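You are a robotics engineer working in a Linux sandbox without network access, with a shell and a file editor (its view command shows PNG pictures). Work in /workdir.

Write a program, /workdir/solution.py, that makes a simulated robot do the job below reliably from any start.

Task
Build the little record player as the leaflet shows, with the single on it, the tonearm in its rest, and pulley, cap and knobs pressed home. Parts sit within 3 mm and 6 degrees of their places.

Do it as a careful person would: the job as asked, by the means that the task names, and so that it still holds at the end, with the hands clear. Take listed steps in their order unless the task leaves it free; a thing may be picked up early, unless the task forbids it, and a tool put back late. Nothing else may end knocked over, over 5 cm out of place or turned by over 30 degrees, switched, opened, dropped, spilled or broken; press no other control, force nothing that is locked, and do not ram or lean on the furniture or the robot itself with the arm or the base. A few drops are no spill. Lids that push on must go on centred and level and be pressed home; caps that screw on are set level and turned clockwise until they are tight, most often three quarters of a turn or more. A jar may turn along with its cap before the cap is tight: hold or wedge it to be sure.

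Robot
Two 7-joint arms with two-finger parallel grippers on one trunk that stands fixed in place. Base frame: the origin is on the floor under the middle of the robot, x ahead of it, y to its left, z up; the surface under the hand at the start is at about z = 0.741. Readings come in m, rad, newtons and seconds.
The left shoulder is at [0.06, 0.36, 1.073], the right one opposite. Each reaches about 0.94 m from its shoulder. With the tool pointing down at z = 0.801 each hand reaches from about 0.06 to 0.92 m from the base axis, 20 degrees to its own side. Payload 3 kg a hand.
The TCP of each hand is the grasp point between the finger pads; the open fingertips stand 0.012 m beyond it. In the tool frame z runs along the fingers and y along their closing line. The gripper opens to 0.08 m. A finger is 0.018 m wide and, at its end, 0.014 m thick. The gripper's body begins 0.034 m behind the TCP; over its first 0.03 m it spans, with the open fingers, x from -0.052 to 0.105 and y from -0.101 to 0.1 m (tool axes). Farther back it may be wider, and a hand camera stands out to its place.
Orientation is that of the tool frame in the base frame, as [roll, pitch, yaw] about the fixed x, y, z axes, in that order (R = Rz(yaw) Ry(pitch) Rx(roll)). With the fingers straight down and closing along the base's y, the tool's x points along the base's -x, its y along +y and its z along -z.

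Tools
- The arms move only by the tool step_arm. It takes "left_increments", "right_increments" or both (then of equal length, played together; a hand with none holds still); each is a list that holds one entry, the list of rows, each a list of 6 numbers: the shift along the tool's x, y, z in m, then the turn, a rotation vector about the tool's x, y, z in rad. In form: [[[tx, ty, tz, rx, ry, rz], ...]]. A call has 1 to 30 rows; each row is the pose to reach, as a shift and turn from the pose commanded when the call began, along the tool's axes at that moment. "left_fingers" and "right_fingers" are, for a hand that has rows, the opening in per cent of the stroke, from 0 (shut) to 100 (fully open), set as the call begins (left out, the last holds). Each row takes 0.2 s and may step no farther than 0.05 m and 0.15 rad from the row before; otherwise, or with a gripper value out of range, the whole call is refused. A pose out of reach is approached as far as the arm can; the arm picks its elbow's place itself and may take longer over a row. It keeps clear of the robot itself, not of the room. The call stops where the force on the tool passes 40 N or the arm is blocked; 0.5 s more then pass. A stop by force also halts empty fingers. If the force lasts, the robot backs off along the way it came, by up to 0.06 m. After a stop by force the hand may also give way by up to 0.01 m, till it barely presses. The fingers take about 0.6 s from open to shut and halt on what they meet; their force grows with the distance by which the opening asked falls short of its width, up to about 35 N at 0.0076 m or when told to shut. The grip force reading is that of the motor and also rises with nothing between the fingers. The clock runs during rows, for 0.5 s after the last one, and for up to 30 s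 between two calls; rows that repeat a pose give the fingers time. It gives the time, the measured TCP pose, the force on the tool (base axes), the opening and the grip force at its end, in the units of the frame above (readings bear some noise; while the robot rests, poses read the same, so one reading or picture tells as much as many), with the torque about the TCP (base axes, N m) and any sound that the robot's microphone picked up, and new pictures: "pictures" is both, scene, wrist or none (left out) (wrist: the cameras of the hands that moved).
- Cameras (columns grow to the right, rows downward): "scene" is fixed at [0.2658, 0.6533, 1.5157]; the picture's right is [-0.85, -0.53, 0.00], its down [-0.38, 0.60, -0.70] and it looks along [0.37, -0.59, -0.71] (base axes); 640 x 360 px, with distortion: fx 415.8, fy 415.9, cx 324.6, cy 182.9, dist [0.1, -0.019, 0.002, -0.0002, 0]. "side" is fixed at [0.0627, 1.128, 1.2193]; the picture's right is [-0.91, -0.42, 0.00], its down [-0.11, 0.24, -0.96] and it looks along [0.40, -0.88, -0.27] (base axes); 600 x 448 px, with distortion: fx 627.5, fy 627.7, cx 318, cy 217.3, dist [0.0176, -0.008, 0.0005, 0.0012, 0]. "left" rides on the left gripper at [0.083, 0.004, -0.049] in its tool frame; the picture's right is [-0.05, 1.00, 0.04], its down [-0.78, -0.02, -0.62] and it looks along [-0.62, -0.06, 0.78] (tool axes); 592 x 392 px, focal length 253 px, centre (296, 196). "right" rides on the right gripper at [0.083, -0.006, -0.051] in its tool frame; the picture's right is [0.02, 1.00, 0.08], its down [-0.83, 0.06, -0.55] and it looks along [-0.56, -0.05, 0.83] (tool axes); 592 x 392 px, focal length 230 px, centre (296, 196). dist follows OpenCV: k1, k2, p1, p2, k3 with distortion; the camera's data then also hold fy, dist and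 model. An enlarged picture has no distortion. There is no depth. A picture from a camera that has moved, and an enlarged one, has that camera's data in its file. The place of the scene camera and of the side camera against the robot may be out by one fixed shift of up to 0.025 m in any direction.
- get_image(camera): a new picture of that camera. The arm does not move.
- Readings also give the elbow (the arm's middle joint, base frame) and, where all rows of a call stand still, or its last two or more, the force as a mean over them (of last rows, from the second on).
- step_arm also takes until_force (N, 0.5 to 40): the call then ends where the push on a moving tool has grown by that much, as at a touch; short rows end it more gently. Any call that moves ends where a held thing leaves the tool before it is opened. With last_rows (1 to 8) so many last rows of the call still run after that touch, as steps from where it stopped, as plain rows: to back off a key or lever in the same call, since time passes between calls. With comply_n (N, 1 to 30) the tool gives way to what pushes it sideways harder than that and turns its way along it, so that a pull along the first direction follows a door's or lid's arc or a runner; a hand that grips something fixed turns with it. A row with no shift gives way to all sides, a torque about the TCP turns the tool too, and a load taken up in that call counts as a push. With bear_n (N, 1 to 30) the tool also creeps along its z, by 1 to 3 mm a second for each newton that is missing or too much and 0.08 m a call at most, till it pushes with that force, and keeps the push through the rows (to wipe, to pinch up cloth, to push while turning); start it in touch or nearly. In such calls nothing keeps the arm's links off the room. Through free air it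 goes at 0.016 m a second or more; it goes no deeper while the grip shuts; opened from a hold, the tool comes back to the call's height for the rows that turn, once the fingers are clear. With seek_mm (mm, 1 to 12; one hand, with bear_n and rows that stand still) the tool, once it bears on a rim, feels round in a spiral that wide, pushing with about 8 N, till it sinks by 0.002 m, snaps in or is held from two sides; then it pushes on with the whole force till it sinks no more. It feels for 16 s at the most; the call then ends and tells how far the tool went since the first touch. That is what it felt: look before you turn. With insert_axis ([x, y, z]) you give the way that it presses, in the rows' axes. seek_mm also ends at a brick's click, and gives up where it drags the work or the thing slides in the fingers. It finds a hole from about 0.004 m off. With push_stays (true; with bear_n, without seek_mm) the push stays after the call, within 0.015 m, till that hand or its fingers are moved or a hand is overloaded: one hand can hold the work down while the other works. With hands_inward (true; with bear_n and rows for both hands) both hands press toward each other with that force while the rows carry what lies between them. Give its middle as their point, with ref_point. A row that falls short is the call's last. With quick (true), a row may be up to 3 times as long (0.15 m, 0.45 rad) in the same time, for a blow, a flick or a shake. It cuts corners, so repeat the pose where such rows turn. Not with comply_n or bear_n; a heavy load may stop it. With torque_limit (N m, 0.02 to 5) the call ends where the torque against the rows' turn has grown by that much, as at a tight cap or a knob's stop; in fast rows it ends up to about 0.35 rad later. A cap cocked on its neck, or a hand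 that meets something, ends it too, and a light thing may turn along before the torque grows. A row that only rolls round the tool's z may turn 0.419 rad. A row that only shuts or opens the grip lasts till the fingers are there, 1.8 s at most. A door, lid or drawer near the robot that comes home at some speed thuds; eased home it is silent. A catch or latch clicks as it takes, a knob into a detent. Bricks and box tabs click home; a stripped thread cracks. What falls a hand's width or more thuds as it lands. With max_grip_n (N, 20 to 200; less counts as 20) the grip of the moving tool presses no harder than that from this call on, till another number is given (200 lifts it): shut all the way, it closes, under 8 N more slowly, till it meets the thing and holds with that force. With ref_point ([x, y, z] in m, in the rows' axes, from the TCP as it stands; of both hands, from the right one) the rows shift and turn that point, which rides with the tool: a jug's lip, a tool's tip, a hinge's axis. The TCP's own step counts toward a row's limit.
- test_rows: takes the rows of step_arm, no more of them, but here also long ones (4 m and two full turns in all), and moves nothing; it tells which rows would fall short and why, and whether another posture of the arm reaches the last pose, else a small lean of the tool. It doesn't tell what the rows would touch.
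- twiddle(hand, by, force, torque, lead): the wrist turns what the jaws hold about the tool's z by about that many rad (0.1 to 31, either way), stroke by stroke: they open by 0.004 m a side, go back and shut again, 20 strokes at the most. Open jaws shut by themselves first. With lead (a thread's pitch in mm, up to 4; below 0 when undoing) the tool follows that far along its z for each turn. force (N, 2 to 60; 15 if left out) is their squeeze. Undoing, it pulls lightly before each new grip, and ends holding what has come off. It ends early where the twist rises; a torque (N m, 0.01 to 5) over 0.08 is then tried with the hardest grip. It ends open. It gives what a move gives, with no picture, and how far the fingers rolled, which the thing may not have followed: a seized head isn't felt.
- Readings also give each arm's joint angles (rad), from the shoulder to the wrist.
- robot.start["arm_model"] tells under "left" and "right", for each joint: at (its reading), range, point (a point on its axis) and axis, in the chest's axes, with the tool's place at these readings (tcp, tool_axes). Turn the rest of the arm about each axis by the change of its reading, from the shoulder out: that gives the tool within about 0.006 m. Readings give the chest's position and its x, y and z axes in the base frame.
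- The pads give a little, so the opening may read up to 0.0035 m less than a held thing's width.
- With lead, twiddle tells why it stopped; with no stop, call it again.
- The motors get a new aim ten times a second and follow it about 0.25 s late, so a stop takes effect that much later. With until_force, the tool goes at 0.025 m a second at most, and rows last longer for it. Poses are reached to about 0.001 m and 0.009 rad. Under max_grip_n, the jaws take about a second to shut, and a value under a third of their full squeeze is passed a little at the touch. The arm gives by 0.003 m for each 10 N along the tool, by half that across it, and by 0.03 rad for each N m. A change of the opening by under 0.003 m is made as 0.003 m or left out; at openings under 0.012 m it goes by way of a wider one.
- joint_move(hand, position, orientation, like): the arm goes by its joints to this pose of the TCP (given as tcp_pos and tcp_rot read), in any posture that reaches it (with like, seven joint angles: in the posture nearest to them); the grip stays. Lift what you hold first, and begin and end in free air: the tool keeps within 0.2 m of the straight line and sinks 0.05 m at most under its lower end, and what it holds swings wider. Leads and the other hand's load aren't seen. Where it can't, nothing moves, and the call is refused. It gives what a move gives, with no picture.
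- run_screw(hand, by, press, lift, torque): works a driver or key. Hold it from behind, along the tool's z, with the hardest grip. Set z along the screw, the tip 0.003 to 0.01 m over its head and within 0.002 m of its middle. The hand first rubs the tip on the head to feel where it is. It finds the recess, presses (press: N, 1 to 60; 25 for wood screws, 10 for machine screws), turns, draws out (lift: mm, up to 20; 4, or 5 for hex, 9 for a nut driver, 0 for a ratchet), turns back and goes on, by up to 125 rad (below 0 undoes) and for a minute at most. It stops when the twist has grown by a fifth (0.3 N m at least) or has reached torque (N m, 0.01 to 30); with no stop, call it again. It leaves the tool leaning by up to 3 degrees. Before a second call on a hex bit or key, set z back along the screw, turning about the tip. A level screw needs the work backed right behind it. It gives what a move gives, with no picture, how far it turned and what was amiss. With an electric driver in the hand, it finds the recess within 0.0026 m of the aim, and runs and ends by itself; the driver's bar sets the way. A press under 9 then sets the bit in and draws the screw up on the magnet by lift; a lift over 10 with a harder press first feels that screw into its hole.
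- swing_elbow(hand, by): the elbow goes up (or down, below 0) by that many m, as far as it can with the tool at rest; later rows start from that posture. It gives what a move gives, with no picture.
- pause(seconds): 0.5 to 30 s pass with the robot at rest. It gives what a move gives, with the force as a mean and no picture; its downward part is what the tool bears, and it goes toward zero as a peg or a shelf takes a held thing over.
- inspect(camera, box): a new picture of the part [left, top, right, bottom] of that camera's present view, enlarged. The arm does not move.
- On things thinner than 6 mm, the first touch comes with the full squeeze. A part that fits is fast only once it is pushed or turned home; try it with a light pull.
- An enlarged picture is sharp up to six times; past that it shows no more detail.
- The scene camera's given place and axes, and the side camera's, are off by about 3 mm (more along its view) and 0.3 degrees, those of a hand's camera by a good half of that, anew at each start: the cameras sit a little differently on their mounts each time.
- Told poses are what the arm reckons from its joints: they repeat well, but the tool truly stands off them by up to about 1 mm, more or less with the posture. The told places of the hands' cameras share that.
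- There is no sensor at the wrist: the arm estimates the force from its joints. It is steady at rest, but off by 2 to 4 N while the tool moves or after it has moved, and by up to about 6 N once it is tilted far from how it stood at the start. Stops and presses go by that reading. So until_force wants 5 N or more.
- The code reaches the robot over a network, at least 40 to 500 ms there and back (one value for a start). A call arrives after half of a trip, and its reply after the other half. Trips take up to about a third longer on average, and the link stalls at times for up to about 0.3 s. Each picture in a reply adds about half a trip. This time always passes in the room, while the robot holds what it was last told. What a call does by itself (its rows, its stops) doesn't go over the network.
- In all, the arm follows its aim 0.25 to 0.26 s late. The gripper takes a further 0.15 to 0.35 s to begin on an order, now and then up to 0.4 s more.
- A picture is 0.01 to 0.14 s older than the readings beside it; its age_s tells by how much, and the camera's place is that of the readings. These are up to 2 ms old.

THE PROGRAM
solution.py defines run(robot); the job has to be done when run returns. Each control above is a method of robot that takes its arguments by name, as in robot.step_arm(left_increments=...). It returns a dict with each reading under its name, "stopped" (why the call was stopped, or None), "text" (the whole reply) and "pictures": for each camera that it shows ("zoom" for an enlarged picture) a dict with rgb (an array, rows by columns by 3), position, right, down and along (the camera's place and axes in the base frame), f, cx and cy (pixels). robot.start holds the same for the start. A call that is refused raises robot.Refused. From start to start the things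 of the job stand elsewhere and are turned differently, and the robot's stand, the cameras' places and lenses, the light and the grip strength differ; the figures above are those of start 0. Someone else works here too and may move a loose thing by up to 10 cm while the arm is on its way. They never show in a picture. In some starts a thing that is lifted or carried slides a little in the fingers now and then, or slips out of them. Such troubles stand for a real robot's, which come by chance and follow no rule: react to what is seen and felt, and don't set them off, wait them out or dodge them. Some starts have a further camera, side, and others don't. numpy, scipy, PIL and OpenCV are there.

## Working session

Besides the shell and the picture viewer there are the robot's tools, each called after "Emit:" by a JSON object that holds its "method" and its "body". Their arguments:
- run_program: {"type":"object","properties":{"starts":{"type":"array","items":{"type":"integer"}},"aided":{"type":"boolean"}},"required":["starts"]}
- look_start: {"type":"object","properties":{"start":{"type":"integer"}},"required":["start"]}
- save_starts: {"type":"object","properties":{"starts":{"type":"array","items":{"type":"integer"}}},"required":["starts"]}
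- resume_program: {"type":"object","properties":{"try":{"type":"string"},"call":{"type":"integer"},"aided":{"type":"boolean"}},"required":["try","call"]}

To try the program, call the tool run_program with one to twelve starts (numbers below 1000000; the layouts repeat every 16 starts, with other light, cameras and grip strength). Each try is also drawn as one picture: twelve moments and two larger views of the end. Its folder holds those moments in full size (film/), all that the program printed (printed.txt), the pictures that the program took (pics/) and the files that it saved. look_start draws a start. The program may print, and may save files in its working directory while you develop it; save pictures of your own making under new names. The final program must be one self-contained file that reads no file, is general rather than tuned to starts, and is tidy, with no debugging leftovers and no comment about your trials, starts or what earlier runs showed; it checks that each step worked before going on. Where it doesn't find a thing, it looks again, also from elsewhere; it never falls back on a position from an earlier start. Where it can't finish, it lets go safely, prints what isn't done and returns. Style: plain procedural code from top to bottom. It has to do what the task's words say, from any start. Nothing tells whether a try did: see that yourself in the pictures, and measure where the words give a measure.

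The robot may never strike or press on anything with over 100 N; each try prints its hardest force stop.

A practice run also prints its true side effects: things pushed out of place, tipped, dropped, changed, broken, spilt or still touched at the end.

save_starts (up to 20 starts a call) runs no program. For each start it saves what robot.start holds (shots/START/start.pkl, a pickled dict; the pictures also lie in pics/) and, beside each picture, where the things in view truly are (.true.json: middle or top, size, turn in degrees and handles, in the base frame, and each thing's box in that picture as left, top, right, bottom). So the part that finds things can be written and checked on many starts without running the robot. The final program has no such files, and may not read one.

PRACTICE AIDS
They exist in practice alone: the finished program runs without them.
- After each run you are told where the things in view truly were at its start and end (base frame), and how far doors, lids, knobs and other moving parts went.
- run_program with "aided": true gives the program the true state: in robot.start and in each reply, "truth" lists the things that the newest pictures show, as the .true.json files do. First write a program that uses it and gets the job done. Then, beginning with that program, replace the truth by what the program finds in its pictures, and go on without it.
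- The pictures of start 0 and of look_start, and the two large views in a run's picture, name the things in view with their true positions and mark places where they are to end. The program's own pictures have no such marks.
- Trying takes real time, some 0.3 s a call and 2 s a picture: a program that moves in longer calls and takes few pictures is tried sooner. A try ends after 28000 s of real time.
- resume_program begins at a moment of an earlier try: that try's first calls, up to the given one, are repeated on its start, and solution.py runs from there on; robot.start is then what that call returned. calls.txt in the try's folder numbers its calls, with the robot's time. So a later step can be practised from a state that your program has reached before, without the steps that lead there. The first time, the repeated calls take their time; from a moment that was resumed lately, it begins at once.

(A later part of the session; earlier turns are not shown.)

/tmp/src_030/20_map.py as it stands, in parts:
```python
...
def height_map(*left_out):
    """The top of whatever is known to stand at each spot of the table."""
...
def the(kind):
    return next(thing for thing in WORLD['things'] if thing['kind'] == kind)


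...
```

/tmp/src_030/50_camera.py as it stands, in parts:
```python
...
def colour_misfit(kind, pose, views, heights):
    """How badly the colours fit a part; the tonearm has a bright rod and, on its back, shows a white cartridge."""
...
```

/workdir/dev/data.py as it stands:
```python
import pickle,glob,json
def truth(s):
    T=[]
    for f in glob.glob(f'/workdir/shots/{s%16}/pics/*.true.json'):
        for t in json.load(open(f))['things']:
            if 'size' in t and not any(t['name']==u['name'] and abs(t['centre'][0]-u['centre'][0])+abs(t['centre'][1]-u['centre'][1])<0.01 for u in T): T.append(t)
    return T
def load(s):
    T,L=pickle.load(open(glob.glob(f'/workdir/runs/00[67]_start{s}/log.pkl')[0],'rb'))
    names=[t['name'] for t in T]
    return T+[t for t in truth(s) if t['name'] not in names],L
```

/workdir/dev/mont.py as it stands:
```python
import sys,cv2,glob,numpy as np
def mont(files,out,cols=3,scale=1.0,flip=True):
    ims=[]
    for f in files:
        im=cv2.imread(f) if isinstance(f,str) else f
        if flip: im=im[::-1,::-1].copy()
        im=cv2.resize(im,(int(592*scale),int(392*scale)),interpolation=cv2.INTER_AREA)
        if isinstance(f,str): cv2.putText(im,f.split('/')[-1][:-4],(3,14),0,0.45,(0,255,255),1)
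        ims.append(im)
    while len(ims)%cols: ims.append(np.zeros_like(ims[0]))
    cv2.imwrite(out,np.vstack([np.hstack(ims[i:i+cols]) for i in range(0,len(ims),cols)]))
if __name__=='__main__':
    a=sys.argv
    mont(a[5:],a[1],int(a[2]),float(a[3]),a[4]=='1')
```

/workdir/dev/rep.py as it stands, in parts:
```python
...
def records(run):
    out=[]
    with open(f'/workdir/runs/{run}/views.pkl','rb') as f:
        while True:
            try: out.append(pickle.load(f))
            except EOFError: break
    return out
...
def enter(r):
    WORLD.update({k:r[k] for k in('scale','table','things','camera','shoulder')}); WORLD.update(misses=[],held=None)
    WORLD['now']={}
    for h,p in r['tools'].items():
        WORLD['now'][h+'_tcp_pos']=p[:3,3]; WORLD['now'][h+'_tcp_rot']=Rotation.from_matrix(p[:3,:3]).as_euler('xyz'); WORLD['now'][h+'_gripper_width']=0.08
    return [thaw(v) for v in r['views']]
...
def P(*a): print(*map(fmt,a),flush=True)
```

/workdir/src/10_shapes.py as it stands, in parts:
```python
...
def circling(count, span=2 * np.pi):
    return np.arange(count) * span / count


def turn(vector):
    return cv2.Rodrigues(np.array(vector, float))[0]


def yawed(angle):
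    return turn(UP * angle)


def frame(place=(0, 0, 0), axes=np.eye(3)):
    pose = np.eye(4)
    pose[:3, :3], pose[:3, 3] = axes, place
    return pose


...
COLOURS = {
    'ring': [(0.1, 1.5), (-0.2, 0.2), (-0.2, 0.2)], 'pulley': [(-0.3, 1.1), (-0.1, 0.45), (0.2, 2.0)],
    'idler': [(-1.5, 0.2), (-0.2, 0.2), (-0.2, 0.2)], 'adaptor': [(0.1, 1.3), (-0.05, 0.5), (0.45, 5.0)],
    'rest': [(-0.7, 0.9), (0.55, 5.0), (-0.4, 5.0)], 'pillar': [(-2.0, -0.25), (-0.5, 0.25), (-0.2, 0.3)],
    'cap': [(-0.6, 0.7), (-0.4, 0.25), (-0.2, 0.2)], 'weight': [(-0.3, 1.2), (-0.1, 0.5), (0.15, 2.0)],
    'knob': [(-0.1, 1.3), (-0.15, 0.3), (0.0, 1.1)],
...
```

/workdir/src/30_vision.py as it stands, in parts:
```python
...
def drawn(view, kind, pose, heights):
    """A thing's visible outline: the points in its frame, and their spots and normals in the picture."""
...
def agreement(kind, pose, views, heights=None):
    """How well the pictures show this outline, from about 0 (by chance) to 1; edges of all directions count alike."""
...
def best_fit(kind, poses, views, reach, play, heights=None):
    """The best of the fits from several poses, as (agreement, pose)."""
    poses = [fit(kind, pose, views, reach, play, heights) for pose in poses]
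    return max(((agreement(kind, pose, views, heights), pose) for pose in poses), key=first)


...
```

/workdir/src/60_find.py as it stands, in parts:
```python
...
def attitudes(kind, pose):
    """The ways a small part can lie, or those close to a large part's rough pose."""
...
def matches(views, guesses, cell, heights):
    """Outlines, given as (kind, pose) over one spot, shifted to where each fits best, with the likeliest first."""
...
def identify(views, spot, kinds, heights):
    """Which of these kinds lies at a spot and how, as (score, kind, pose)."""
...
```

```bash
cd /workdir && cat dev/rep.py dev/t_nb.py | head -90; grep -n "identify\|SEARCH\|blob" runs/033_start132/printed.txt | tail -70 | cut -c1-220
```

```text
"""replay helpers for a run folder"""
from off import *
import json,os
def log(*a): pass
def dev_draw(*a): pass
def dev_error(*a): return ''
def records(run):
    out=[]
    with open(f'/workdir/runs/{run}/views.pkl','rb') as f:
        while True:
            try: out.append(pickle.load(f))
            except EOFError: break
    return out
def thaw(v):
    v=dict(v); v['rgb']=cv2.imdecode(v['rgb'],1); v['open']=cv2.imdecode(v['open'],0); v['blurs']={}; v['edges']=edge_field(blurred(v,1.0)); return v
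def enter(r):
    WORLD.update({k:r[k] for k in('scale','table','things','camera','shoulder')}); WORLD.update(misses=[],held=None)
    WORLD['now']={}
    for h,p in r['tools'].items():
        WORLD['now'][h+'_tcp_pos']=p[:3,3]; WORLD['now'][h+'_tcp_rot']=Rotation.from_matrix(p[:3,:3]).as_euler('xyz'); WORLD['now'][h+'_gripper_width']=0.08
    return [thaw(v) for v in r['views']]
def fmt(x):
    if isinstance(x, np.ndarray) and x.shape == (4, 4):
        return '<%.1f %.1f %.1f y%.1f t%.1f>' % (*(x[:3, 3] * 1000), np.degrees(heading(x)), np.degrees(tilt(x)))
    if isinstance(x, np.ndarray): return '[' + ' '.join('%.3g' % round(v, 2) for v in x.ravel()) + ']'
    if isinstance(x, (float, np.floating)): return '%.4g' % round(x, 4)
    return str(x)
def P(*a): print(*map(fmt,a),flush=True)
from rep import *
import off
for n in ('log','dev_draw','dev_error'): setattr(off,n,globals()[n])
R=records('031_start114')
for call,sp in ((555,(795,-143,760)),(613,(802,-121,784))):
  for mask in (0,1):
    r=[r for r in R if r['call']==call and r['tag']=='id'][0]; views=enter(r)
    spot=frame(np.array(sp)/1000)
    if mask:
        for t in WORLD['things']:
            if t['kind'] in COLOURS and not t.get('mounted') and apart(t['pose'],spot)<0.06:
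                for v in views:
                    for l in lumps(t['kind'],t['pose']): cover(v,l)
    h=height_map(the('board'))
    P(call,mask,*identify(views,spot,[k for k in COLOURS if k!='weight'],h),'|',*identify(views,spot,['cap'],h))
    g=[('cap',frame(spot[:3,3],a)) for a in attitudes('cap',spot)]
    for k,p in matches(views,g,0.0007,h)[:3]: P('    ',p,agreement(k,p,views,h))
    tp=[frame([0.788,-0.134,0.756],yawed(a)@turn([0,np.pi/2,0])) for a in circling(24)]
    s,p=best_fit('cap',tp,views,0.002,(0.003,)*3+(0.1,)*3,h); P('  true',s,p,colour_misfit('cap',p,views,h))
```

```bash
cd /workdir && cat src/10_shapes.py
```

```text
"""Builds the record player in the leaflet's order.

Every part is found by laying its outline over pictures from the hand cameras. It is then gripped,
measured again in the fingers, lowered onto its pin by feel and looked at in its seat.
Outlines are in the kit's nominal millimetres; all else is in metres, with poses as 4 x 4 frames.
"""
import itertools

import cv2
import numpy as np
from scipy.optimize import least_squares
from scipy.spatial.transform import Rotation

UP = np.array([0.0, 0.0, 1.0])
SIDES = {'left': 1, 'right': -1}

# What has been measured so far in this run: readings, cameras, the kit's scale and where things are.
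WORLD = {}


# ---------------------------------------------------------------- frames

def first(items):
    return items[0]


def unit(vector):
    return vector / (np.linalg.norm(vector, axis=-1, keepdims=True) + 1e-12)


def wrapped(angle):
    return (angle + np.pi) % (2 * np.pi) - np.pi


def circling(count, span=2 * np.pi):
    return np.arange(count) * span / count


def turn(vector):
    return cv2.Rodrigues(np.array(vector, float))[0]


def yawed(angle):
    return turn(UP * angle)


def frame(place=(0, 0, 0), axes=np.eye(3)):
    pose = np.eye(4)
    pose[:3, :3], pose[:3, 3] = axes, place
    return pose


def shifted(pose, by):
    return frame(pose[:3, 3] + by, pose[:3, :3])


def placed(pose, points):
    return np.asarray(points) @ pose[:3, :3].T + pose[:3, 3]


def relative(base, pose):
    return np.linalg.solve(base, pose)


def apart(one, other):
    """Distance between two poses, seen from above."""
    return np.linalg.norm(one[:2, 3] - other[:2, 3])


def tilt(pose):
    return np.arccos(np.clip(pose[2, 2], -1, 1))


def heading(pose):
    return np.arctan2(-pose[0, 1], pose[1, 1])


def pointing(yaw, lean=0.0):
    """Tool axes with the fingers down; at yaw 0 the camera looks ahead, and a lean over 0 raises it."""
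    return yawed(yaw) @ np.diag([-1.0, 1.0, -1.0]) @ turn([0, lean, 0])


# ---------------------------------------------------------------- the kit

def circle(radius, z, at=(0, 0)):
    return [('circle', (*at, z), radius)]


def lathe(outside, bore=(), at=(0, 0)):
    """A turned body from the (radius, height) points of its outside and of its bore."""
    items = []
    for sort, points in (('cone', outside), ('hole', bore)):
        items += [('circle', (*at, z), r) for r, z in points]
        items += [(sort, (*at, z0), (*at, z1), r0, r1) for (r0, z0), (r1, z1) in zip(points, points[1:]) if z1 > z0]
    return items


def pin(at, radius, height, tip, collar=None):
    foot = [(collar[0], 0), collar, (radius, collar[1])] if collar else [(radius, 0)]
    return lathe(foot + [(radius, height - tip), (radius - tip, height)], at=at)


def polygon(points):
    return [('line', a, b) for a, b in zip(points, points[1:] + points[:1])]


def rectangle(x0, y0, x1, y1, z):
    return polygon([(x0, y0, z), (x1, y0, z), (x1, y1, z), (x0, y1, z)])


def prism(profile, y0, y1):
    front, back = ([(x, y, z) for x, z in profile] for y in (y0, y1))
    return polygon(front) + polygon(back) + [('line', a, b) for a, b in zip(front, back)]


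def block(x0, y0, z0, x1, y1, z1):
    return [('box', (x0, y0, z0), (x1, y1, z1))] + prism([(x0, z0), (x1, z0), (x1, z1), (x0, z1)], y0, y1)


def repeated(items, count):
    return [(sort, *(yawed(angle) @ p for p in points)) for angle in circling(count) for sort, *points in items]


def along(a, b, gap):
    count = int(np.clip(round(np.linalg.norm(b - a) / gap), 1, 60))
    return a + np.outer((np.arange(count) + 0.5) / count, b - a), np.tile(unit(b - a), (count, 1))


def around(count):
    return np.c_[np.cos(circling(count)), np.sin(circling(count)), np.zeros(count)]


def shape(items, gap=1.5):
    """Edge points with their tangents, the solids that hide them, and convex lumps for the height map."""
    strokes, solids, hulls = [], [], []
    for sort, *data in items:
        data = [np.asarray(d, float) for d in data]
        if sort == 'circle':
            ring = around(int(np.clip(6.3 * data[1] / gap, 8, 120)))
            strokes.append((data[0] + data[1] * ring, np.cross(UP, ring)))
        if sort == 'line':
            strokes.append(along(*data, gap))
        if sort in ('cone', 'hole', 'box'):
            solids.append((sort, *data))
        if sort == 'cone':
            ring = around(16) if data[0][2] != data[1][2] else around(16)[:, [0, 2, 1]]
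            hulls.append(np.vstack([data[0] + data[2] * ring, data[1] + data[3] * ring]))
        if sort == 'box':
            hulls.append(np.array(list(itertools.product(*zip(*data)))))
        if sort == 'lump':
            hulls.append(np.array(data))
    points, tangents = map(np.vstack, zip(*strokes))
    return {'points': points, 'tangents': tangents, 'solids': solids, 'lumps': hulls, 'gap': gap}


def leaflet(half):
    """A page that leans back from the middle of its foot, with steps under it for the height map."""
    edges = polygon([(-half, 120, 165), (-half, 0, 0), (half, 0, 0), (half, 120, 165)])[:3]
    steps = [('lump', *itertools.product((-half - 12, half + 12), (10 * k - 10, 230), [14 * k + 14]))
             for k in range(22)]
    return shape(edges + steps, 4)


LEAFLETS = {f'leaflet {half}': leaflet(half) for half in range(190, 260, 6)}

# The board carries the stands of the tonearm and the single.
SHAPES = {
    **LEAFLETS,
    'board': shape(rectangle(-410, -165, 410, 165, 0) + rectangle(-406, -161, 406, 161, 0)
                   + [('box', (-410, -165, -10), (410, 165, 0)), ('box', (-61, -134, 0), (-53, -106, 17))]
                   + pin((35, -120), 2.5, 21, 0.5, (9.5, 13)) + pin((290, 55), 18, 42, 2, (30, 35)), 6),
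    'plinth': shape(rectangle(-140, -105, 140, 105, 0) + [('box', (-145, -110, -46), (145, 110, 0))]
                    + circle(25, 0, (-40, 0)) + pin((-40, 0), 3.5, 39.6, 1.9) + pin((105.4, 65.5), 3, 53, 1.2)
                    + pin((31.6, 71.8), 2.5, 21, 1, (6, 8)) + pin((54.7, 75), 2, 14, 0.9, (4.7, 3))
                    + pin((52.3, -86), 3, 12.8, 1.2, (5.8, 2.2)) + pin((-120, -86), 3, 12.8, 1.2, (5.8, 2.2))
                    + block(93.1, -34.2, 0, 117.6, -15.5, 7.2) + rectangle(95.9, -31.3, 114.8, -18.3, 7.2)),
    'ring': shape(lathe([(12, -3.6), (12, 3.5), (11.6, 4)], [(3.85, -3.2), (3.85, 3), (4.85, 4)])),
    'pulley': shape(lathe([(6.45, -9.5), (7.05, -8.9), (7.05, 8.9), (6.45, 9.5)],
                          [(3.1, -9.5), (2.1, -8.5), (2.1, 2.5)]) + circle(7, 2.5)),
    'idler': shape(lathe([(15, -4.6), (15, 4.4), (14.6, 5)], [(2.85, -5), (2.85, 3.8), (4.05, 5)]) + circle(10.5, 5.1)),
    'platter': shape(circle(84.6, 8) + circle(83.3, 8) + circle(76.9, 8) + circle(75.4, 8)
                     + lathe([(15.7, -8), (15.7, 8)], [(3.9, -8), (3.9, 8)])
                     + repeated(rectangle(15, -6, 75, 6, -2)[::2], 3)
                     + repeated([('lump', (15, -6, -2), (75, -6, -2), (75, 6, -2), (15, 6, -2))], 3)
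                     + repeated([('lump', (75, -10, 8), (85, -11, -8), (85, 11, -8), (75, 10, 8))], 24), 3),
    'adaptor': shape(lathe([(18.7, -6.5), (18.7, 2.5), (15.5, 6.5)], [(3.85, -6.5), (3.85, 6.5)])),
    'single': shape(lathe([(87.4, -1), (87.4, 1)], [(19.15, -1), (19.15, 1)]) + circle(45.1, 1.1), 3),
    'rest': shape(prism([(-9, -20), (9, -20), (9, 20), (6.8, 20), (4, 16), (4, 13), (-4, 13), (-4, 16), (-6.8, 20),
                         (-9, 20)], -6, 6)
                  + [('box', (-9, -6, -20), (9, 6, 13))]
                  + [('box', (x0, -6, 13), (x1, 6, z)) for x0, x1, z in
                     ((-9, -4, 16), (-9, -5.4, 18), (-9, -6.8, 20), (4, 9, 16), (5.4, 9, 18), (6.8, 9, 20))]),
    'pillar': shape(lathe([(10.55, -15), (11, -14.5), (11, 14.5), (10.55, 15)],
                          [(4.35, -15), (3.35, -14), (3.35, 14), (4.35, 15)])),
    'tonearm': shape(lathe([(9.85, -6.8), (9.85, 6.8)], [(3.3, -6.8), (3.3, 6.8)])
                     + lathe([(9.55, -3.2), (9.55, 3.2), (2.5, 3.2), (2.5, 14), (1.5, 15.1)], at=(0, 33))
                     + [('cone', (0, -127, 0), (0, -9.5, 0), 3.3, 3.3), ('cone', (0, 9.5, 0), (0, 24, 0), 3.3, 3.3)]
                     + block(-7.5, -155, -0.4, 7.5, -126.8, 3) + rectangle(7.5, -146.3, 19.5, -142.5, 3.2)[:3]
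                     + [('box', (-5, -153, -9), (5, -133.5, -0.4))] + rectangle(-5, -153, 5, -133.5, -9)),
    'cap': shape(lathe([(8, -7.7), (8, 4.9), (5, 8)], [(4.2, -7.7), (3.1, -6.8), (3.1, 2)]) + circle(8, 3)),
    'weight': shape(lathe([(8.6, -7), (9.05, -6.5), (9.05, 6.5), (8.6, 7)],
                          [(3.8, -7), (2.8, -6), (2.8, 6), (3.8, 7)])),
    'knob': shape(lathe([(10.9, -8), (10.9, 7), (10, 8)], [(4.2, -8), (3.1, -7), (3.1, 3)]) + circle(7.8, 8.25)),
}

# Per part: width between the fingers, low and high end of the band to grip, its foot, and the top of what it goes on.
# The last four are pieces of the tonearm by which it can be gripped.
SIZES = {
    'ring': (24, -4, 4, -4, 39.6), 'pulley': (14, -9.5, 9.5, -9.5, 14), 'idler': (30, -5, 5, -5, 21),
    'platter': (31.4, -1.5, 8, -8, 39.6), 'adaptor': (37.4, -6.5, 2.5, -6.5, 39.6), 'single': (69, -1, 1, -1, 39.6),
    'rest': (12, -20, 13, -20, 8), 'pillar': (22, -15, 15, -15, 53), 'tonearm': (19.5, -6.8, 6.8, -6.8, 53),
    'cap': (16, -8, 5, -8, 53), 'weight': (18, -7, 7, -7, 52), 'knob': (22, -8, 7, -8, 12.8),
    'rod': (6.6, -9, 0, -3.3, 53), 'hub': (17.5, -7, 7, -7, 53), 'stud': (5, 7.3, 14, -3.2, 53),
    'cartridge': (19.5, 3.8, 9, 0, 53),
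}

# The leaflet's order, with each part's middle in the plinth's frame.
STEPS = [
    ('ring', (-40, 0, 4)), ('pulley', (54.7, 75, 12.8)),
    ('idler', (31.6, 71.8, 13.5)),
    ('platter', (-40, 0, 16)),
    ('adaptor', (-40, 0, 30.5)),
    ('single', (-40, 0, 25)),
    ('rest', (105.4, -24.8, 20)), ('pillar', (105.4, 65.5, 15)),
    ('tonearm', (105.4, 65.5, 37)),
    ('cap', (105.4, 65.5, 52.3)), ('weight', (105.4, 98.7, 46.5)),
    ('knob', (-120, -86, 10.2)), ('knob', (52.3, -86, 10.2)),
]
PRESSED = ('pulley', 'cap', 'knob')
EITHER_WAY_UP = ('ring', 'pillar', 'weight')
STUBS = ('stud', 'cartridge')

# Small parts' colours against the grey felt: ranges of log brightness, log red to green and log green to blue.
COLOURS = {
    'ring': [(0.1, 1.5), (-0.2, 0.2), (-0.2, 0.2)], 'pulley': [(-0.3, 1.1), (-0.1, 0.45), (0.2, 2.0)],
    'idler': [(-1.5, 0.2), (-0.2, 0.2), (-0.2, 0.2)], 'adaptor': [(0.1, 1.3), (-0.05, 0.5), (0.45, 5.0)],
    'rest': [(-0.7, 0.9), (0.55, 5.0), (-0.4, 5.0)], 'pillar': [(-2.0, -0.25), (-0.5, 0.25), (-0.2, 0.3)],
    'cap': [(-0.6, 0.7), (-0.4, 0.25), (-0.2, 0.2)], 'weight': [(-0.3, 1.2), (-0.1, 0.5), (0.15, 2.0)],
    'knob': [(-0.1, 1.3), (-0.15, 0.3), (0.0, 1.1)],
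}
ROD_COLOUR = [(0.35, 1.3), (-0.12, 0.04), (-0.16, 0.04)]
```

```bash
cd /workdir && ls runs/033_start132 | head -20; cat dev/lg.sh; sh dev/lg.sh 033_start132 470 560 200 2>&1 | tail -50
```

```text
calls.txt
film
film.png
log.txt
o008_001_cal_plinth0.jpg
o010_002_cal_plinth0.jpg
o012_003_cal_plinth0.jpg
o014_004_cal_plinth0.jpg
o016_005_cal_plinth0.jpg
o018_006_cal_plinth0.jpg
o020_007_cal_plinth0.jpg
o022_008_cal_plinth0.jpg
o026_009_cal_plinth0.jpg
o028_010_cal_plinth0.jpg
o030_011_cal_plinth0.jpg
o032_012_cal_plinth0.jpg
o034_013_cal_plinth0.jpg
o036_014_cal_plinth0.jpg
o038_015_cal_plinth0.jpg
o040_016_cal_plinth0.jpg
#!/bin/bash
# lg.sh run from to [width]
awk -v a=$2 -v b=$3 '{n=substr($1,2)+0; if(n>=a&&n<=b)print}' /workdir/runs/$1/log.txt | sed -e 's/ t[0-9]* / /' -e 's/: the force on the tool changed.*//' -e 's/TRUEERR/TE/' -e 's/    mv/mv/' | cut -c1-${4:-200}
#508 blob 1.38 <794.3 -468.8 757.5 y-0 t0.0>
#509mv r <781.1 -406.5 889.4 y0 t173.1> err [-0.39 -0.04 0.16] F [0.3 -0.5 -1.2] w79.9 g0 q 0.2 0.7 -0.3 1.6 0.3 0.8 -0.2
#511mv r <781.7 -536.7 888.9 y0 t173.1> err [0.21 -0.24 -0.34] F [1 0.3 -0.7] w79.9 g0 q -0.0 0.8 -0.3 1.5 0.3 0.8 -0.4
#512 identify <793.3 -472.6 760.0 y136 t98.4> knob0.19 knob0.17 knob0.17 adap0.16 adap0.16 TE [184 -87.6 -3] tilt 0
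#512 blob 1.04 <755.3 -0.8 810.8 y-0 t0.0>
#513mv r <427.9 -561.3 1093.1 y-29 t179.9> err [-0.68 0.16 0] F [0.3 0.4 0.6] w79.9 g0 q -0.0 -0.5 -0.4 2.4 -0.2 1.1 0.2
#514mv l <707.7 207.3 951.4 y-137 t174.2> err [0.26 0.05 -0.24] F [-0.8 0.3 0.4] w27.2 g0 q 0.6 0.5 -0.4 1.8 0.1 0.9 -2.2
#515mv l <724.9 61.4 915.6 y-180 t172.8> err [-0.12 -0.55 0.63] F [-1.5 0.4 0.5] w27.2 g0 q 0.6 0.7 -0.2 1.5 0.1 0.8 -2.8
#516mv l <724.9 61.7 915.7 y-180 t172.8> err [-0.1 -0.17 0.63] F [-1.6 0.5 0.5] w79.8 g0 q 0.6 0.7 -0.2 1.5 0.1 0.8 -2.8
#518mv l <725.2 -68.1 914.9 y-180 t172.8> err [0.18 -0.05 -0.07] F [-0.8 0.6 0.1] w79.8 g0 q 0.7 0.9 -0.1 1.1 0.1 1.0 -2.6
#519 identify <766.0 -17.4 827.1 y179 t81.5> pill0.27 pill0.27 pill0.27 pill0.27 pill0.26 TE [35 80.6 14.1] tilt 0
#519 blob 0.965 <614.3 -107.3 810.8 y-0 t0.0>
#520mv l <538.1 496.9 1055.9 y-14 t178.6> err [0.99 0.15 -0.52] F [-1.4 -0.4 0] w79.8 g0 q 0.6 -0.2 -0.8 2.2 -0.2 1.0 -0.4
#521mv l <428.9 562.0 1092.9 y29 t179.9> err [0.32 0.74 -0.2] F [-1.1 0.2 -1] w79.8 g0 q 0.3 -0.5 -0.7 2.4 -0.4 1.2 0.3
#522mv r <585.4 -173.3 921.1 y-45 t172.6> err [0.52 0.21 -0.66] F [0.5 -0.7 0.7] w79.9 g0 q 0.3 0.3 -0.0 2.1 0.2 0.8 1.0
#524mv r <676.7 -81.0 921.2 y-45 t172.6> err [-0.1 0.59 -0.56] F [0.6 -0.7 -0.5] w79.9 g0 q 0.4 0.6 -0.1 1.6 0.2 1.0 1.1
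#525 identify <603.0 -114.4 794.8 y91 t89.2> pill0.38 pill0.38 pill0.38 pill0.38 pill0.38 TE [-128 -16.4 -18.2] tilt 0
#526mv r <670.5 -88.3 905.6 y90 t172.6> err [-0.15 0.14 -0.14] F [1.7 -1.3 0.4] w79.9 g0 q 0.2 0.6 0.3 1.7 -0.3 1.0 -0.9
#528mv r <540.2 -88.6 905.6 y90 t172.7> err [-0.45 -0.16 -0.14] F [1.1 -0.1 -0.1] w79.9 g0 q 0.2 0.3 0.3 2.2 -0.3 0.8 -0.8
#529 identify <619.1 -100.3 787.8 y-76 t89.0> pill0.22 pill0.19 pill0.19 pill0.19 pill0.19 TE [-112 -2.3 -25.2] tilt 0
#529 SEARCH 1 1 ['cap']
#530mv r <698.7 -206.1 1035.4 y135 t172.6> err [0.33 0.12 -0.57] F [0.6 0.4 -0.8] w79.9 g0 q -0.0 0.3 0.3 1.7 -0.3 1.0 -2.0
#532mv r <606.5 -298.1 1036.3 y135 t172.6> err [0.05 0.05 0.33] F [1.4 -0.4 -0.2] w79.9 g0 q -0.1 0.0 0.3 2.2 -0.1 0.9 -2.1
#533 blob 1.52 <638.3 -293.3 767.1 y-0 t0.0>
#534mv r <576.1 -266.8 877.8 y90 t172.6> err [0.13 0.58 -0.17] F [1.5 1.1 -0.3] w79.9 g0 q -0.0 0.3 0.2 2.3 -0.3 0.7 -1.1
#536mv r <706.1 -267.3 877.5 y90 t172.5> err [0.13 0.08 -0.47] F [1.4 0.8 0.2] w79.9 g0 q -0.0 0.6 0.2 1.8 -0.3 0.8 -1.2
#537 identify <639.5 -294.4 764.8 y58 t87.8> cap0.26 cap0.24 cap0.24 cap0.23 cap0.22 TE [1.5 1.6 1.8] tilt 90
#537 blob 1.05 <698.3 2.2 836.3 y-0 t0.0>
#538mv r <672.9 -60.2 947.0 y180 t172.6> err [0.51 0.01 -0.18] F [0.9 -0.4 -0.4] w79.9 g0 q -0.0 0.6 0.6 1.7 -0.5 0.9 -2.4
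#540mv r <672.9 70.0 946.7 y-180 t172.6> err [0.51 0.21 -0.48] F [-0.7 2.4 -1.8] w79.9 g0 q 0.2 0.8 0.5 1.4 -0.5 1.0 -2.2
#541 identify <705.9 6.6 816.2 y-44 t90.3> cap0.18 cap0.18 cap0.06 cap0.06 cap0.05 TE [67.9 303 53.2] tilt 90
#541 blob 1.04 <651.8 2.2 836.3 y-0 t0.0>
#542mv r <681.0 68.3 946.5 y135 t172.4> err [-0.31 -0.04 -0.68] F [-0.5 -1 -0.5] w79.9 g0 q 0.4 0.8 0.4 1.2 -0.5 1.2 -1.5
#544mv r <589.7 -23.3 946.5 y135 t172.4> err [0.31 0.28 -0.68] F [2.5 0.8 -0.1] w79.9 g0 q 0.2 0.4 0.4 1.9 -0.4 0.9 -1.5
#545 identify <670.9 -4.6 855.1 y-104 t80.9> cap0.11 idle0.09 idle0.09 weig0.09 cap0.07 TE [32.9 291 92.1] tilt 90
#545 blob 0.988 <584.3 -32.3 810.8 y-0 t0.0>
#546mv r <613.5 33.9 921.2 y135 t172.4> err [-0.31 0.06 -0.56] F [1.1 0.2 -0.2] w79.9 g0 q 0.3 0.6 0.4 1.7 -0.5 0.9 -1.4
#548mv r <522.0 -58.1 922.1 y135 t172.8> err [0.11 -0.02 0.34] F [0.8 -1.3 -0.4] w79.9 g0 q 0.1 0.2 0.5 2.2 -0.4 0.7 -1.5
#549 identify <566.6 -15.4 809.1 y180 t88.0> idle0.18 idle0.15 idle0.15 idle0.13 idle0.13 TE [-172 13.6 -2.9] tilt 0
#549 blob 0.825 <590.3 -117.8 810.8 y-0 t0.0>
#550mv r <528.1 -144.0 921.3 y135 t172.8> err [0.21 -0.42 -0.46] F [1.6 -0.4 -0.2] w79.9 g0 q 0.0 0.1 0.4 2.4 -0.3 0.6 -1.7
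#552mv r <619.9 -51.2 921.4 y135 t172.8> err [0.09 0.46 -0.36] F [1 -0.1 0.7] w79.9 g0 q 0.2 0.5 0.4 1.9 -0.4 0.8 -1.6
#553 identify <609.2 -131.4 820.5 y88 t92.5> idle0.18 idle0.18 idle0.12 idle0.12 cap0.11 TE [-130 -102 8.5] tilt 0
#553 blob 0.763 <618.8 -63.8 810.8 y-0 t0.0>
#554mv r <556.6 -6.9 902.3 y90 t156.0> err [0.13 0.2 0.16] F [2.4 2.1 0.2] w79.9 g0 q 0.5 0.6 0.3 1.7 -0.5 1.2 -0.6
#556mv r <686.4 -7.2 901.6 y90 t156.0> err [-0.07 -0.1 -0.54] F [1.1 -1 0.4] w79.9 g0 q 0.5 0.9 0.2 1.1 -0.5 1.4 -0.8
#557 identify <632.6 -41.3 794.2 y-0 t0.5> cap0.09 cap0.07 cap0.06 cap0.06 cap0.03 TE [-5.4 255 31.2] tilt 90
#557 blob 0.693 <755.3 -122.3 810.8 y-0 t0.0>
#558mv r <763.8 -34.3 902.4 y135 t156.0> err [0.75 0.1 0.26] F [1 -1.3 0.9] w79.9 g0 q 0.3 0.9 0.2 1.2 -0.7 1.0 -1.5
#560mv r <671.5 -126.6 901.7 y135 t155.9> err [0.38 -0.28 -0.44] F [1.5 -0.5 -0.6] w79.9 g0 q 0.2 0.5 0.2 1.9 -0.8 0.8 -1.4
```

```bash
cd /workdir && grep "identify" runs/033_start132/log.txt | grep "tilt 90" | awk '{print}' | cut -c1-170 | head -40; ls runs/033_start132 | grep -E "^o(500|504|537)_"; python dev/mont.py /tmp/m.png 6 1 0 runs/033_start132/o500_* runs/033_start132/o504_* runs/033_start132/o537_*
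```

```text
#140 t365 identify <568.4 301.4 763.5 y-16 t89.7> pull0.74 pull0.74 pull0.65 pull0.65 pull0.65 TRUEERR [-0.6 -0.6 1.5] tilt 90
#167 t411 identify <569.3 304.6 762.9 y-16 t89.8> pull0.75 pull0.75 pull0.68 pull0.68 pull0.68 TRUEERR [-0.7 -0.4 0.9] tilt 90
#402 t872 identify <547.1 -37.7 765.6 y178 t90.4> tone0.62 tone0.61 tone0.28 tone0.27 tone0.27 TRUEERR [0.1 0.7 -0.3] tilt 90
#406 t898 identify <547.2 -37.4 766.1 y178 t89.9> tone0.57 tone0.57 tone0.57 tone0.26 tone0.26 TRUEERR [-0.1 1 0.6] tilt 90
#425 t957 identify <630.3 268.5 766.0 y-120 t91.2> tone0.54 tone0.54 tone0.36 tone0.24 tone0.24 TRUEERR [-0.6 -0 1] tilt 90
#488 t1118 identify <639.9 -253.8 753.2 y125 t90.7> cap0.09 cap0.09 cap0.08 cap0.08 cap0.06 TRUEERR [1.9 42.2 -9.8] tilt 90
#492 t1127 identify <634.5 -257.3 763.2 y117 t91.8> cap0.06 cap0.06 cap0.06 cap0.06 cap0.04 TRUEERR [-3.5 38.7 0.2] tilt 90
#500 t1142 identify <640.0 -296.4 764.0 y-31 t89.1> cap0.39 cap0.28 cap0.27 cap0.26 cap0.23 TRUEERR [2 -0.4 1] tilt 90
#508 t1165 identify <627.7 -167.1 768.6 y177 t22.6> cap0.51 cap0.50 pull0.44 cap0.43 pull0.38 TRUEERR [-10.3 129 5.6] tilt 90
#537 t1242 identify <639.5 -294.4 764.8 y58 t87.8> cap0.26 cap0.24 cap0.24 cap0.23 cap0.22 TRUEERR [1.5 1.6 1.8] tilt 90
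#541 t1253 identify <705.9 6.6 816.2 y-44 t90.3> cap0.18 cap0.18 cap0.06 cap0.06 cap0.05 TRUEERR [67.9 303 53.2] tilt 90
#545 t1263 identify <670.9 -4.6 855.1 y-104 t80.9> cap0.11 idle0.09 idle0.09 weig0.09 cap0.07 TRUEERR [32.9 291 92.1] tilt 90
#557 t1290 identify <632.6 -41.3 794.2 y-0 t0.5> cap0.09 cap0.07 cap0.06 cap0.06 cap0.03 TRUEERR [-5.4 255 31.2] tilt 90
#596 t1373 identify <621.7 146.7 806.8 y91 t18.0> cap0.09 cap0.06 idle0.05 idle0.05 ring0.04 TRUEERR [-16.3 443 43.8] tilt 90
#605 t1403 identify <627.2 -167.2 766.0 y-0 t10.1> cap0.53 pull0.49 cap0.48 pull0.48 pull0.43 TRUEERR [-10.8 129 3] tilt 90
#609 t1412 identify <713.8 -56.3 829.8 y-75 t85.3> cap0.13 cap0.13 pill0.12 pill0.12 pill0.12 TRUEERR [75.8 240 66.8] tilt 90
#631 t1470 identify <683.2 -68.6 841.5 y-90 t19.1> cap-0.02 cap-0.06 cap-0.08 pull-0.08 cap-0.10 TRUEERR [45.2 227 78.5] tilt 90
#638 t1494 identify <751.2 -75.3 849.6 y44 t28.9> cap0.27 cap0.17 cap0.17 cap0.16 knob0.13 TRUEERR [113 221 86.6] tilt 90
#690 t1629 identify <896.8 525.6 774.2 y-86 t89.4> cap-0.09 cap-0.09 ring-0.09 ring-0.09 idle-0.10 TRUEERR [259 822 11.2] tilt 90
#695 t1648 identify <610.6 52.1 844.6 y157 t79.5> cap0.08 cap0.08 idle0.06 idle0.06 idle0.05 TRUEERR [-27.4 348 81.6] tilt 90
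#767 t1836 identify <637.4 -102.1 836.2 y-91 t17.1> cap0.19 idle0.17 idle0.17 pill0.13 cap0.11 TRUEERR [-0.6 194 73.2] tilt 90
#779 t1878 identify <658.4 -242.9 803.5 y144 t90.1> cap0.15 cap0.15 knob0.14 knob0.14 idle0.11 TRUEERR [20.4 53.1 40.5] tilt 90
#813 t1962 identify <693.3 -129.2 812.4 y-94 t88.8> weig-0.09 weig-0.09 weig-0.09 weig-0.09 weig-0.10 TRUEERR [9.3 14.8 48.4] tilt 90
#817 t1970 identify <701.6 -138.4 788.1 y95 t85.3> weig0.09 weig0.09 weig0.09 weig0.05 weig0.05 TRUEERR [17.6 5.6 24.1] tilt 90
#825 t1984 identify <684.4 -143.1 764.6 y88 t89.5> weig0.77 weig0.77 weig0.77 weig0.77 weig0.77 TRUEERR [0.4 0.9 0.6] tilt 90
#869 t2095 identify <594.1 -269.5 764.7 y120 t90.0> weig0.77 weig0.77 weig0.77 weig0.77 weig0.77 TRUEERR [0.1 0.5 0.7] tilt 90
o500_118_id_cap0.jpg
o500_118_id_cap1.jpg
o504_119_id_pulley0.jpg
o504_119_id_pulley1.jpg
o537_126_id_cap0.jpg
o537_126_id_cap1.jpg
```

View /tmp/m.png

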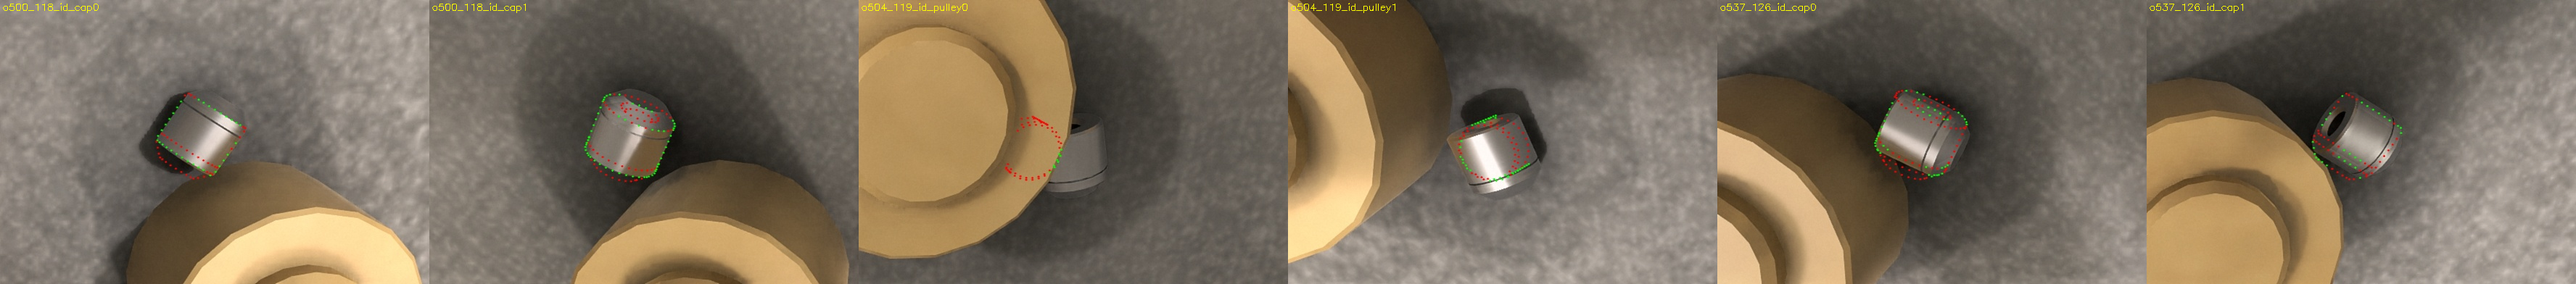

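```bash
cd /workdir && cat dev/off.py | head -20; cat > dev/t_cs.py <<'E'
from rep import *
import off
for n in ('log','dev_draw','dev_error'): setattr(off,n,globals()[n])
R=records('033_start132')
for call in (500,504,537):
    r=[r for r in R if r['call']==call and r['tag']=='id'][0]; views=enter(r)
    spot=frame(np.array([638.3,-293.3,767.1])/1000)
    h=height_map(the('board'))
    P(call,*identify(views,spot,list(COLOURS),h),'|',*identify(views,spot,['cap'],h))
    g=[('cap',frame(spot[:3,3],a)) for a in attitudes('cap',spot)]
    for k,p in matches(views,g,0.0007,h)[:6]: P('    ',p,agreement(k,p,views,h))
    tp=[frame([0.638,-0.296,0.763],yawed(a)@turn([0,np.pi/2,0])) for a in circling(24)]
    s,p=best_fit('cap',tp,views,0.002,(0.003,)*3+(0.1,)*3,h); P('  true',s,p,colour_misfit('cap',p,views,h), [agreement('cap',p,[v],h) for v in views],[drawn(v,'cap',p,h)[3] for v in views])
E
cd dev && python t_cs.py; grep -n "def colour_misfit" -A28 ../src/*.py | cut -d- -f3-
```

```text
"""offline helpers: load src pieces, make views from logged data"""
import glob,sys,pickle,time
import numpy as np
for f in sorted(glob.glob('/workdir/src/[0-9]*.py')): exec(compile(open(f).read(),f,'exec'))
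from data import load
from mont import mont
NAMES={'record player plinth':'plinth','idler wheel':'idler','white bearing ring':'ring','spoked platter':'platter','yellow single adaptor':'adaptor','vinyl single':'single','arm pillar':'pillar','red arm rest':'rest','tonearm':'tonearm','brass counterweight':'weight','motor pulley':'pulley','steel pivot cap':'cap','cream knob':'knob','record player leaflet':'leaflet','record player project board':'board'}
def mk(l):
    tag,hand,(t,R),pic,width=l[:5]
    v=view_of(pic,frame(t,R),width,np.eye(4)); v['tag']=tag; v['hand']=hand
    return v
def setup(T):
    sc=T[0]['size'][0]/290*0.5+[t for t in T if 'board' in t['name']][0]['size'][0]/820*0.5
    out=[]
    for t in T:
        k=NAMES.get(t['name'])
        if k in(None,'leaflet'): continue
        c=np.array(t['centre']); R=yawed(np.radians(t['yaw']))
        if k=='plinth': c[2]=t['foot_top_z'][0]+46*sc
        if k=='board': c[2]=t['foot_top_z'][0]+10*sc; WORLD['table']=t['foot_top_z'][0]
500 0.4324 cap <639.8 -296.3 764.2 y-30.7 t90.5> | 0.4324 cap <639.8 -296.3 764.2 y-30.7 t90.5>
     <641.8 -296.1 759.1 y180.0 t20.1> 0.2663
     <642.5 -296.8 755.1 y-135.0 t20.1> 0.1596
     <640.4 -296.1 763.1 y135.0 t20.1> 0.1464
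     <641.8 -296.8 759.1 y-135.0 t41.3> 0.2321
     <639.7 -296.8 763.1 y90.0 t41.3> 0.2259
     <639.0 -296.1 763.1 y90.0 t20.1> 0.1964
  true 0.5498 <637.6 -295.1 763.7 y149.0 t89.9> 0 [np.float64(0.35762328798334425), np.float64(0.7420181893690252)] [np.float64(1.0), np.float64(1.0)]
504 0.1695 knob <642.0 -288.6 748.3 y-155.7 t41.5> | 0.1842 cap <637.6 -294.4 763.4 y-134.5 t22.6>
     <637.6 -295.4 759.1 y45.0 t20.1> 0.2005
     <637.6 -294.7 763.1 y-45.0 t20.1> 0.1866
     <636.9 -300.3 773.1 y-112.5 t41.3> 0.1514
     <637.6 -295.4 765.1 y-135.0 t20.1> 0.1958
     <636.9 -304.5 781.1 y-0.0 t20.1> 0.0764
     <639.0 -313.6 789.1 y-30.0 t90.0> 0.0777
  true 0.3622 <638.0 -294.9 764.1 y149.6 t90.2> 0 [np.float64(0.16489567434326147), np.float64(0.5595621554332144)] [np.float64(1.0), np.float64(1.0)]
537 0.2627 cap <639.4 -294.4 764.8 y57.9 t87.9> | 0.2627 cap <639.4 -294.4 764.8 y57.9 t87.9>
     <638.3 -294.7 765.1 y-135.0 t20.1> 0.255
     <639.0 -294.7 765.1 y-90.0 t20.1> 0.2436
     <639.7 -294.7 759.1 y-0.0 t0.0> 0.1585
     <637.6 -295.4 765.1 y-45.0 t20.1> 0.2279
     <639.0 -294.7 765.1 y180.0 t20.1> 0.1761
     <637.6 -296.1 765.1 y90.0 t20.1> 0.1901
  true 0.6175 <638.0 -294.7 763.9 y149.4 t89.7> 0 [np.float64(0.751546775820598), np.float64(0.4833681168629725)] [np.float64(1.0), np.float64(1.0)]
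../src/50_camera.py:89:def colour_misfit(kind, pose, views, heights):
    """How badly the colours fit a part; the tonearm has a bright rod and, on its back, shows a white cartridge."""
    if kind in COLOURS:
        body = np.vstack([SHAPES[kind]['points'] * share for share in (0.6, 0.8, 0.9)])
        return tone_misfit(body, COLOURS[kind], pose, views, heights)
    if kind != 'tonearm':
        return 0.0
    misfit = 2 * tone_misfit(lattice((-1, 0, 1), range(-120, -12, 4), (-1, 0, 1)), ROD_COLOUR, pose, views, heights)
    if pose[2, 2] < -0.5:
        misfit += tone_misfit(lattice((-2, 0, 2), range(-150, -136, 3), [-9]), COLOURS['ring'], pose, views, heights)
    return misfit
```

```bash
cd /workdir && cat dev/t_id.py; cat src/20_map.py; cat dev/hooks.py | head -80; ls runs | tail -30; du -sh runs
```

```text
"""re-run identify on logged pictures whose truth is known"""
from rep import *
import off,re
for n in ('log','dev_draw','dev_error'): setattr(off,n,globals()[n])
rng=np.random.default_rng(0); S={}
for run in sys.argv[2:]:
    L={int(l.split()[0][1:]):l for l in open(f'/workdir/runs/{run}/log.txt') if ' identify ' in l and 'TRUEERR' in l}
    for r in records(run):
        if r['tag']!='id' or r['call'] not in L: continue
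        kind,pose=r['items'][0]
        if kind not in sys.argv[1].split(','): continue
        m=re.search(r'TRUEERR \[(.*?)\] tilt (\d+)',L[r['call']]); e=np.array(m[1].split(),float)/1000; tt=int(m[2])
        if np.linalg.norm(e)>0.006: continue
        true=pose[:3,3]-e; views=enter(r)
        th=[t for t in WORLD['things'] if t['kind']==kind and apart(t['pose'],pose)<0.02]
        heights=height_map(*th,the('board'))
        sc,k,p=identify(views,frame(true+rng.normal(0,0.002,3),yawed(rng.uniform(0,6))),[kind] if th else list(COLOURS),heights)
        err=(p[:3,3]-true)*1000; S.setdefault(kind,[]).append(sc)
        if k!=kind or np.hypot(*err[:2])>2 or abs(err[2])>2.6 or abs(np.degrees(tilt(p))-tt)>4 or sc<0.5: P(run,r['call'],kind,'known' if th else 'new','->',k,sc,p,err,tt)
for k,v in S.items(): P(k,len(v),np.percentile(v,[0,10,50]))


# ---------------------------------------------------------------- height map

MAP_CORNER, MAP_CELL, MAP_SIZE = np.array([0.0, -0.9]), 0.0015, (800, 1200)


def cells(points):
    index = np.rint((points[..., :2] - MAP_CORNER) / MAP_CELL).astype(np.int32)
    return np.clip(index, 0, np.array(MAP_SIZE, np.int32) - 1)


def height_at(heights, points):
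    index = cells(points)
    return heights[index[..., 0], index[..., 1]]


def lumps(kind, pose):
    return [placed(pose, WORLD['scale'] * lump) for lump in SHAPES[kind]['lumps']]


def height_map(*left_out):
    """The top of whatever is known to stand at each spot of the table."""
    heights = np.full(MAP_SIZE, WORLD['table'], np.float32)
    standing = [thing for thing in WORLD['things'] if all(thing is not other for other in left_out)]
    for lump in sorted((lump for t in standing for lump in lumps(t['kind'], t['pose'])), key=lambda p: p[:, 2].max()):
        cv2.fillConvexPoly(heights, cv2.convexHull(cells(lump)[:, ::-1].copy()), float(lump[:, 2].max()))
    return heights


def widened(heights, margin):
    size = 2 * round(margin / MAP_CELL) + 1
    return cv2.dilate(heights, cv2.getStructuringElement(cv2.MORPH_ELLIPSE, (size, size)))


def sunk(heights, points):
    """How far the deepest of these points lies under the map; below 0 they are all clear of it."""
    return (height_at(heights, points) - points[..., 2]).max()


def the(kind):
    return next(thing for thing in WORLD['things'] if thing['kind'] == kind)


def extent(thing):
    return placed(thing['pose'], WORLD['scale'] * SHAPES[thing['kind']]['points'])

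import time, traceback, pickle
DEV = {'log': None, 'truth': {}, 'n': 0, 'calls': 0, 't0': time.time(), 'pics': 0, 'fresh': []}
DNAMES={'record player plinth':'plinth','idler wheel':'idler','white bearing ring':'ring','spoked platter':'platter','yellow single adaptor':'adaptor','vinyl single':'single','arm pillar':'pillar','red arm rest':'rest','tonearm':'tonearm','brass counterweight':'weight','motor pulley':'pulley','steel pivot cap':'cap','cream knob':'knob'}
def dev_fmt(x):
    if isinstance(x, np.ndarray) and x.shape == (4, 4):
        t = np.degrees(tilt(x)); return '<%.1f %.1f %.1f y%.0f t%.1f>' % (*(x[:3, 3] * 1000), np.degrees(heading(x)), t)
    if isinstance(x, np.ndarray): return '[' + ' '.join('%.3g' % round(v, 2) for v in x.ravel()) + ']'
    if isinstance(x, (float, np.floating)): return '%.3g' % round(x, 4)
    return str(x)
def log(*a):
    if DEV['log'] is None: DEV['log'] = open('log.txt', 'w')
    print('#%d t%.0f' % (DEV['calls'], WORLD.get('now', {}).get('clock', 0)), *map(dev_fmt, a), file=DEV['log'], flush=True)
def dev_reply(paths):
    r = WORLD['now']
    ex = [l for l in r['text'].split('\n') if l.strip() and not l.startswith(('left_', 'right_', 'chest', 'clock', 'truth')) and 'joints allow' not in l]
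    for h in paths:
        log('   mv', h[0], tool(h), 'err', (tool(h) - paths[h][-1])[:3, 3] * 1000, 'F', np.array(r[h + '_wrist_force']), 'w%.1f g%.0f' % (opening(h) * 1000, r[h + '_finger_force']), *[e[:330] for e in ex], 'q', ' '.join('%.1f' % a for a in r[h + '_joint angles']))
def dev_error(kind, pose):
    c = [t for t in DEV['fresh'] if DNAMES.get(t['name']) == kind and 'size' in t]
    if not c: return ''
    p = placed(pose, np.array([5, -56.2, 3]) * WORLD['scale']) if kind == 'tonearm' else pose[:3, 3]
    t = min(c, key=lambda t: np.linalg.norm(p - t['centre']))
    return 'TRUEERR ' + dev_fmt(((p - t['centre']) * 1000).round(1)) + ' tilt %s' % t['tilt']
def dev_draw(tag, views, items, heights):
    ims = []
    for v in views:
        im = v['rgb'][..., ::-1].copy()
        for k, p in items:
            _, sp, n, _ = drawn(v, k, p, heights)
            if len(sp) < 2: continue
            g = (sample(v['edges'], sp) * np.c_[n[:, 0] ** 2 - n[:, 1] ** 2, 2 * n[:, 0] * n[:, 1]]).sum(1)
            for a, b in zip(sp, g): cv2.circle(im, tuple(int(x) for x in a * 16), 12, (0, 255, 0) if b > 0.4 else (0, 0, 255), -1, cv2.LINE_AA, 4)
        ims.append(im)
    DEV['n'] += 1
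    for i, im in enumerate(ims): cv2.imwrite('o%03d_%03d_%s_%s%d.jpg' % (DEV['calls'], DEV['n'], tag, items[0][0], i), im)
    with open('views.pkl', 'ab') as f:
        pickle.dump({'call': DEV['calls'], 'tag': tag, 'items': items, 'scale': WORLD['scale'], 'table': WORLD['table'], 'things': WORLD['things'], 'camera': WORLD['camera'], 'shoulder': WORLD['shoulder'], 'tools': {h: tool(h) for h in SIDES},
                     'views': [{**v, 'edges': None, 'blurs': {}, 'rgb': cv2.imencode('.jpg', v['rgb'], [1, 96])[1], 'open': cv2.imencode('.png', v['open'])[1]} for v in views]}, f)
class DevRobot:
    def __init__(self, robot): self.r = robot; self.start = robot.start; self.Refused = robot.Refused
    def __getattr__(self, name):
        def call(**kw):
            r = getattr(self.r, name)(**kw); DEV['calls'] += 1; DEV['pics'] += name == 'inspect'
            if r.get('truth') is not None: DEV['fresh'] = r['truth']
            return r
        return call
def dev_wrap(robot):
    return DevRobot(robot)
def dev_judge(robot):
    T = {}
    for cam in ('scene', 'left', 'right'):
        for t in robot.get_image(camera=cam).get('truth') or []:
            if t['name'] in DNAMES and 'size' in t: T[(t['name'], *np.round(t['centre'], 2))] = t
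    if not T: return
    pl = [t for t in T.values() if DNAMES[t['name']] == 'plinth'][0]; sc = WORLD['scale']; out = []
    base = frame([*pl['centre'][:2], pl['foot_top_z'][0] + 46 * sc], yawed(np.radians(pl['yaw'])))
    for kind, seat in STEPS:
        c = [t for t in T.values() if DNAMES[t['name']] == kind]
        if not c: continue
        want = (np.array(seat) + ([5, -56.2, 3.5] if kind == 'tonearm' else 0)) * sc
        t = min(c, key=lambda t: np.linalg.norm(placed(base, want) - t['centre']))
        e = (placed(np.linalg.inv(base), t['centre']) - want) * 1000; dy = (t['yaw'] - pl['yaw'] + 90) % 180 - 90 if kind in ('rest', 'tonearm') else 0
        if np.abs(e).max() > 1.9 or 2 < t['tilt'] < 178 or abs(dy) > 2: out.append(f"{kind} {dev_fmt(e.round(1))} t{t['tilt']} y{dy}")
    print('JUDGE', '; '.join(out) or 'all tight'); log('JUDGE', '; '.join(out) or 'all tight')
def dev_end(robot):
    if DEV['fresh']: dev_judge(robot)
    print('calls', DEV['calls'], 'pics', DEV['pics'], 'real %.0f cpu %.0f' % (time.time() - DEV['t0'], time.process_time()))
029_start88
029_start89
029_start90
029_start91
029_start92
029_start93
029_start94
029_start95
030_start112
030_start113
030_start114
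030_start115
030_start116
030_start117
030_start118
030_start119
030_start120
030_start121
030_start122
030_start123
031_start114
032_start128
032_start130
032_start132
032_start135
032_start137
032_start138
033_start132
033_start135
033_start138
12G	runs
```

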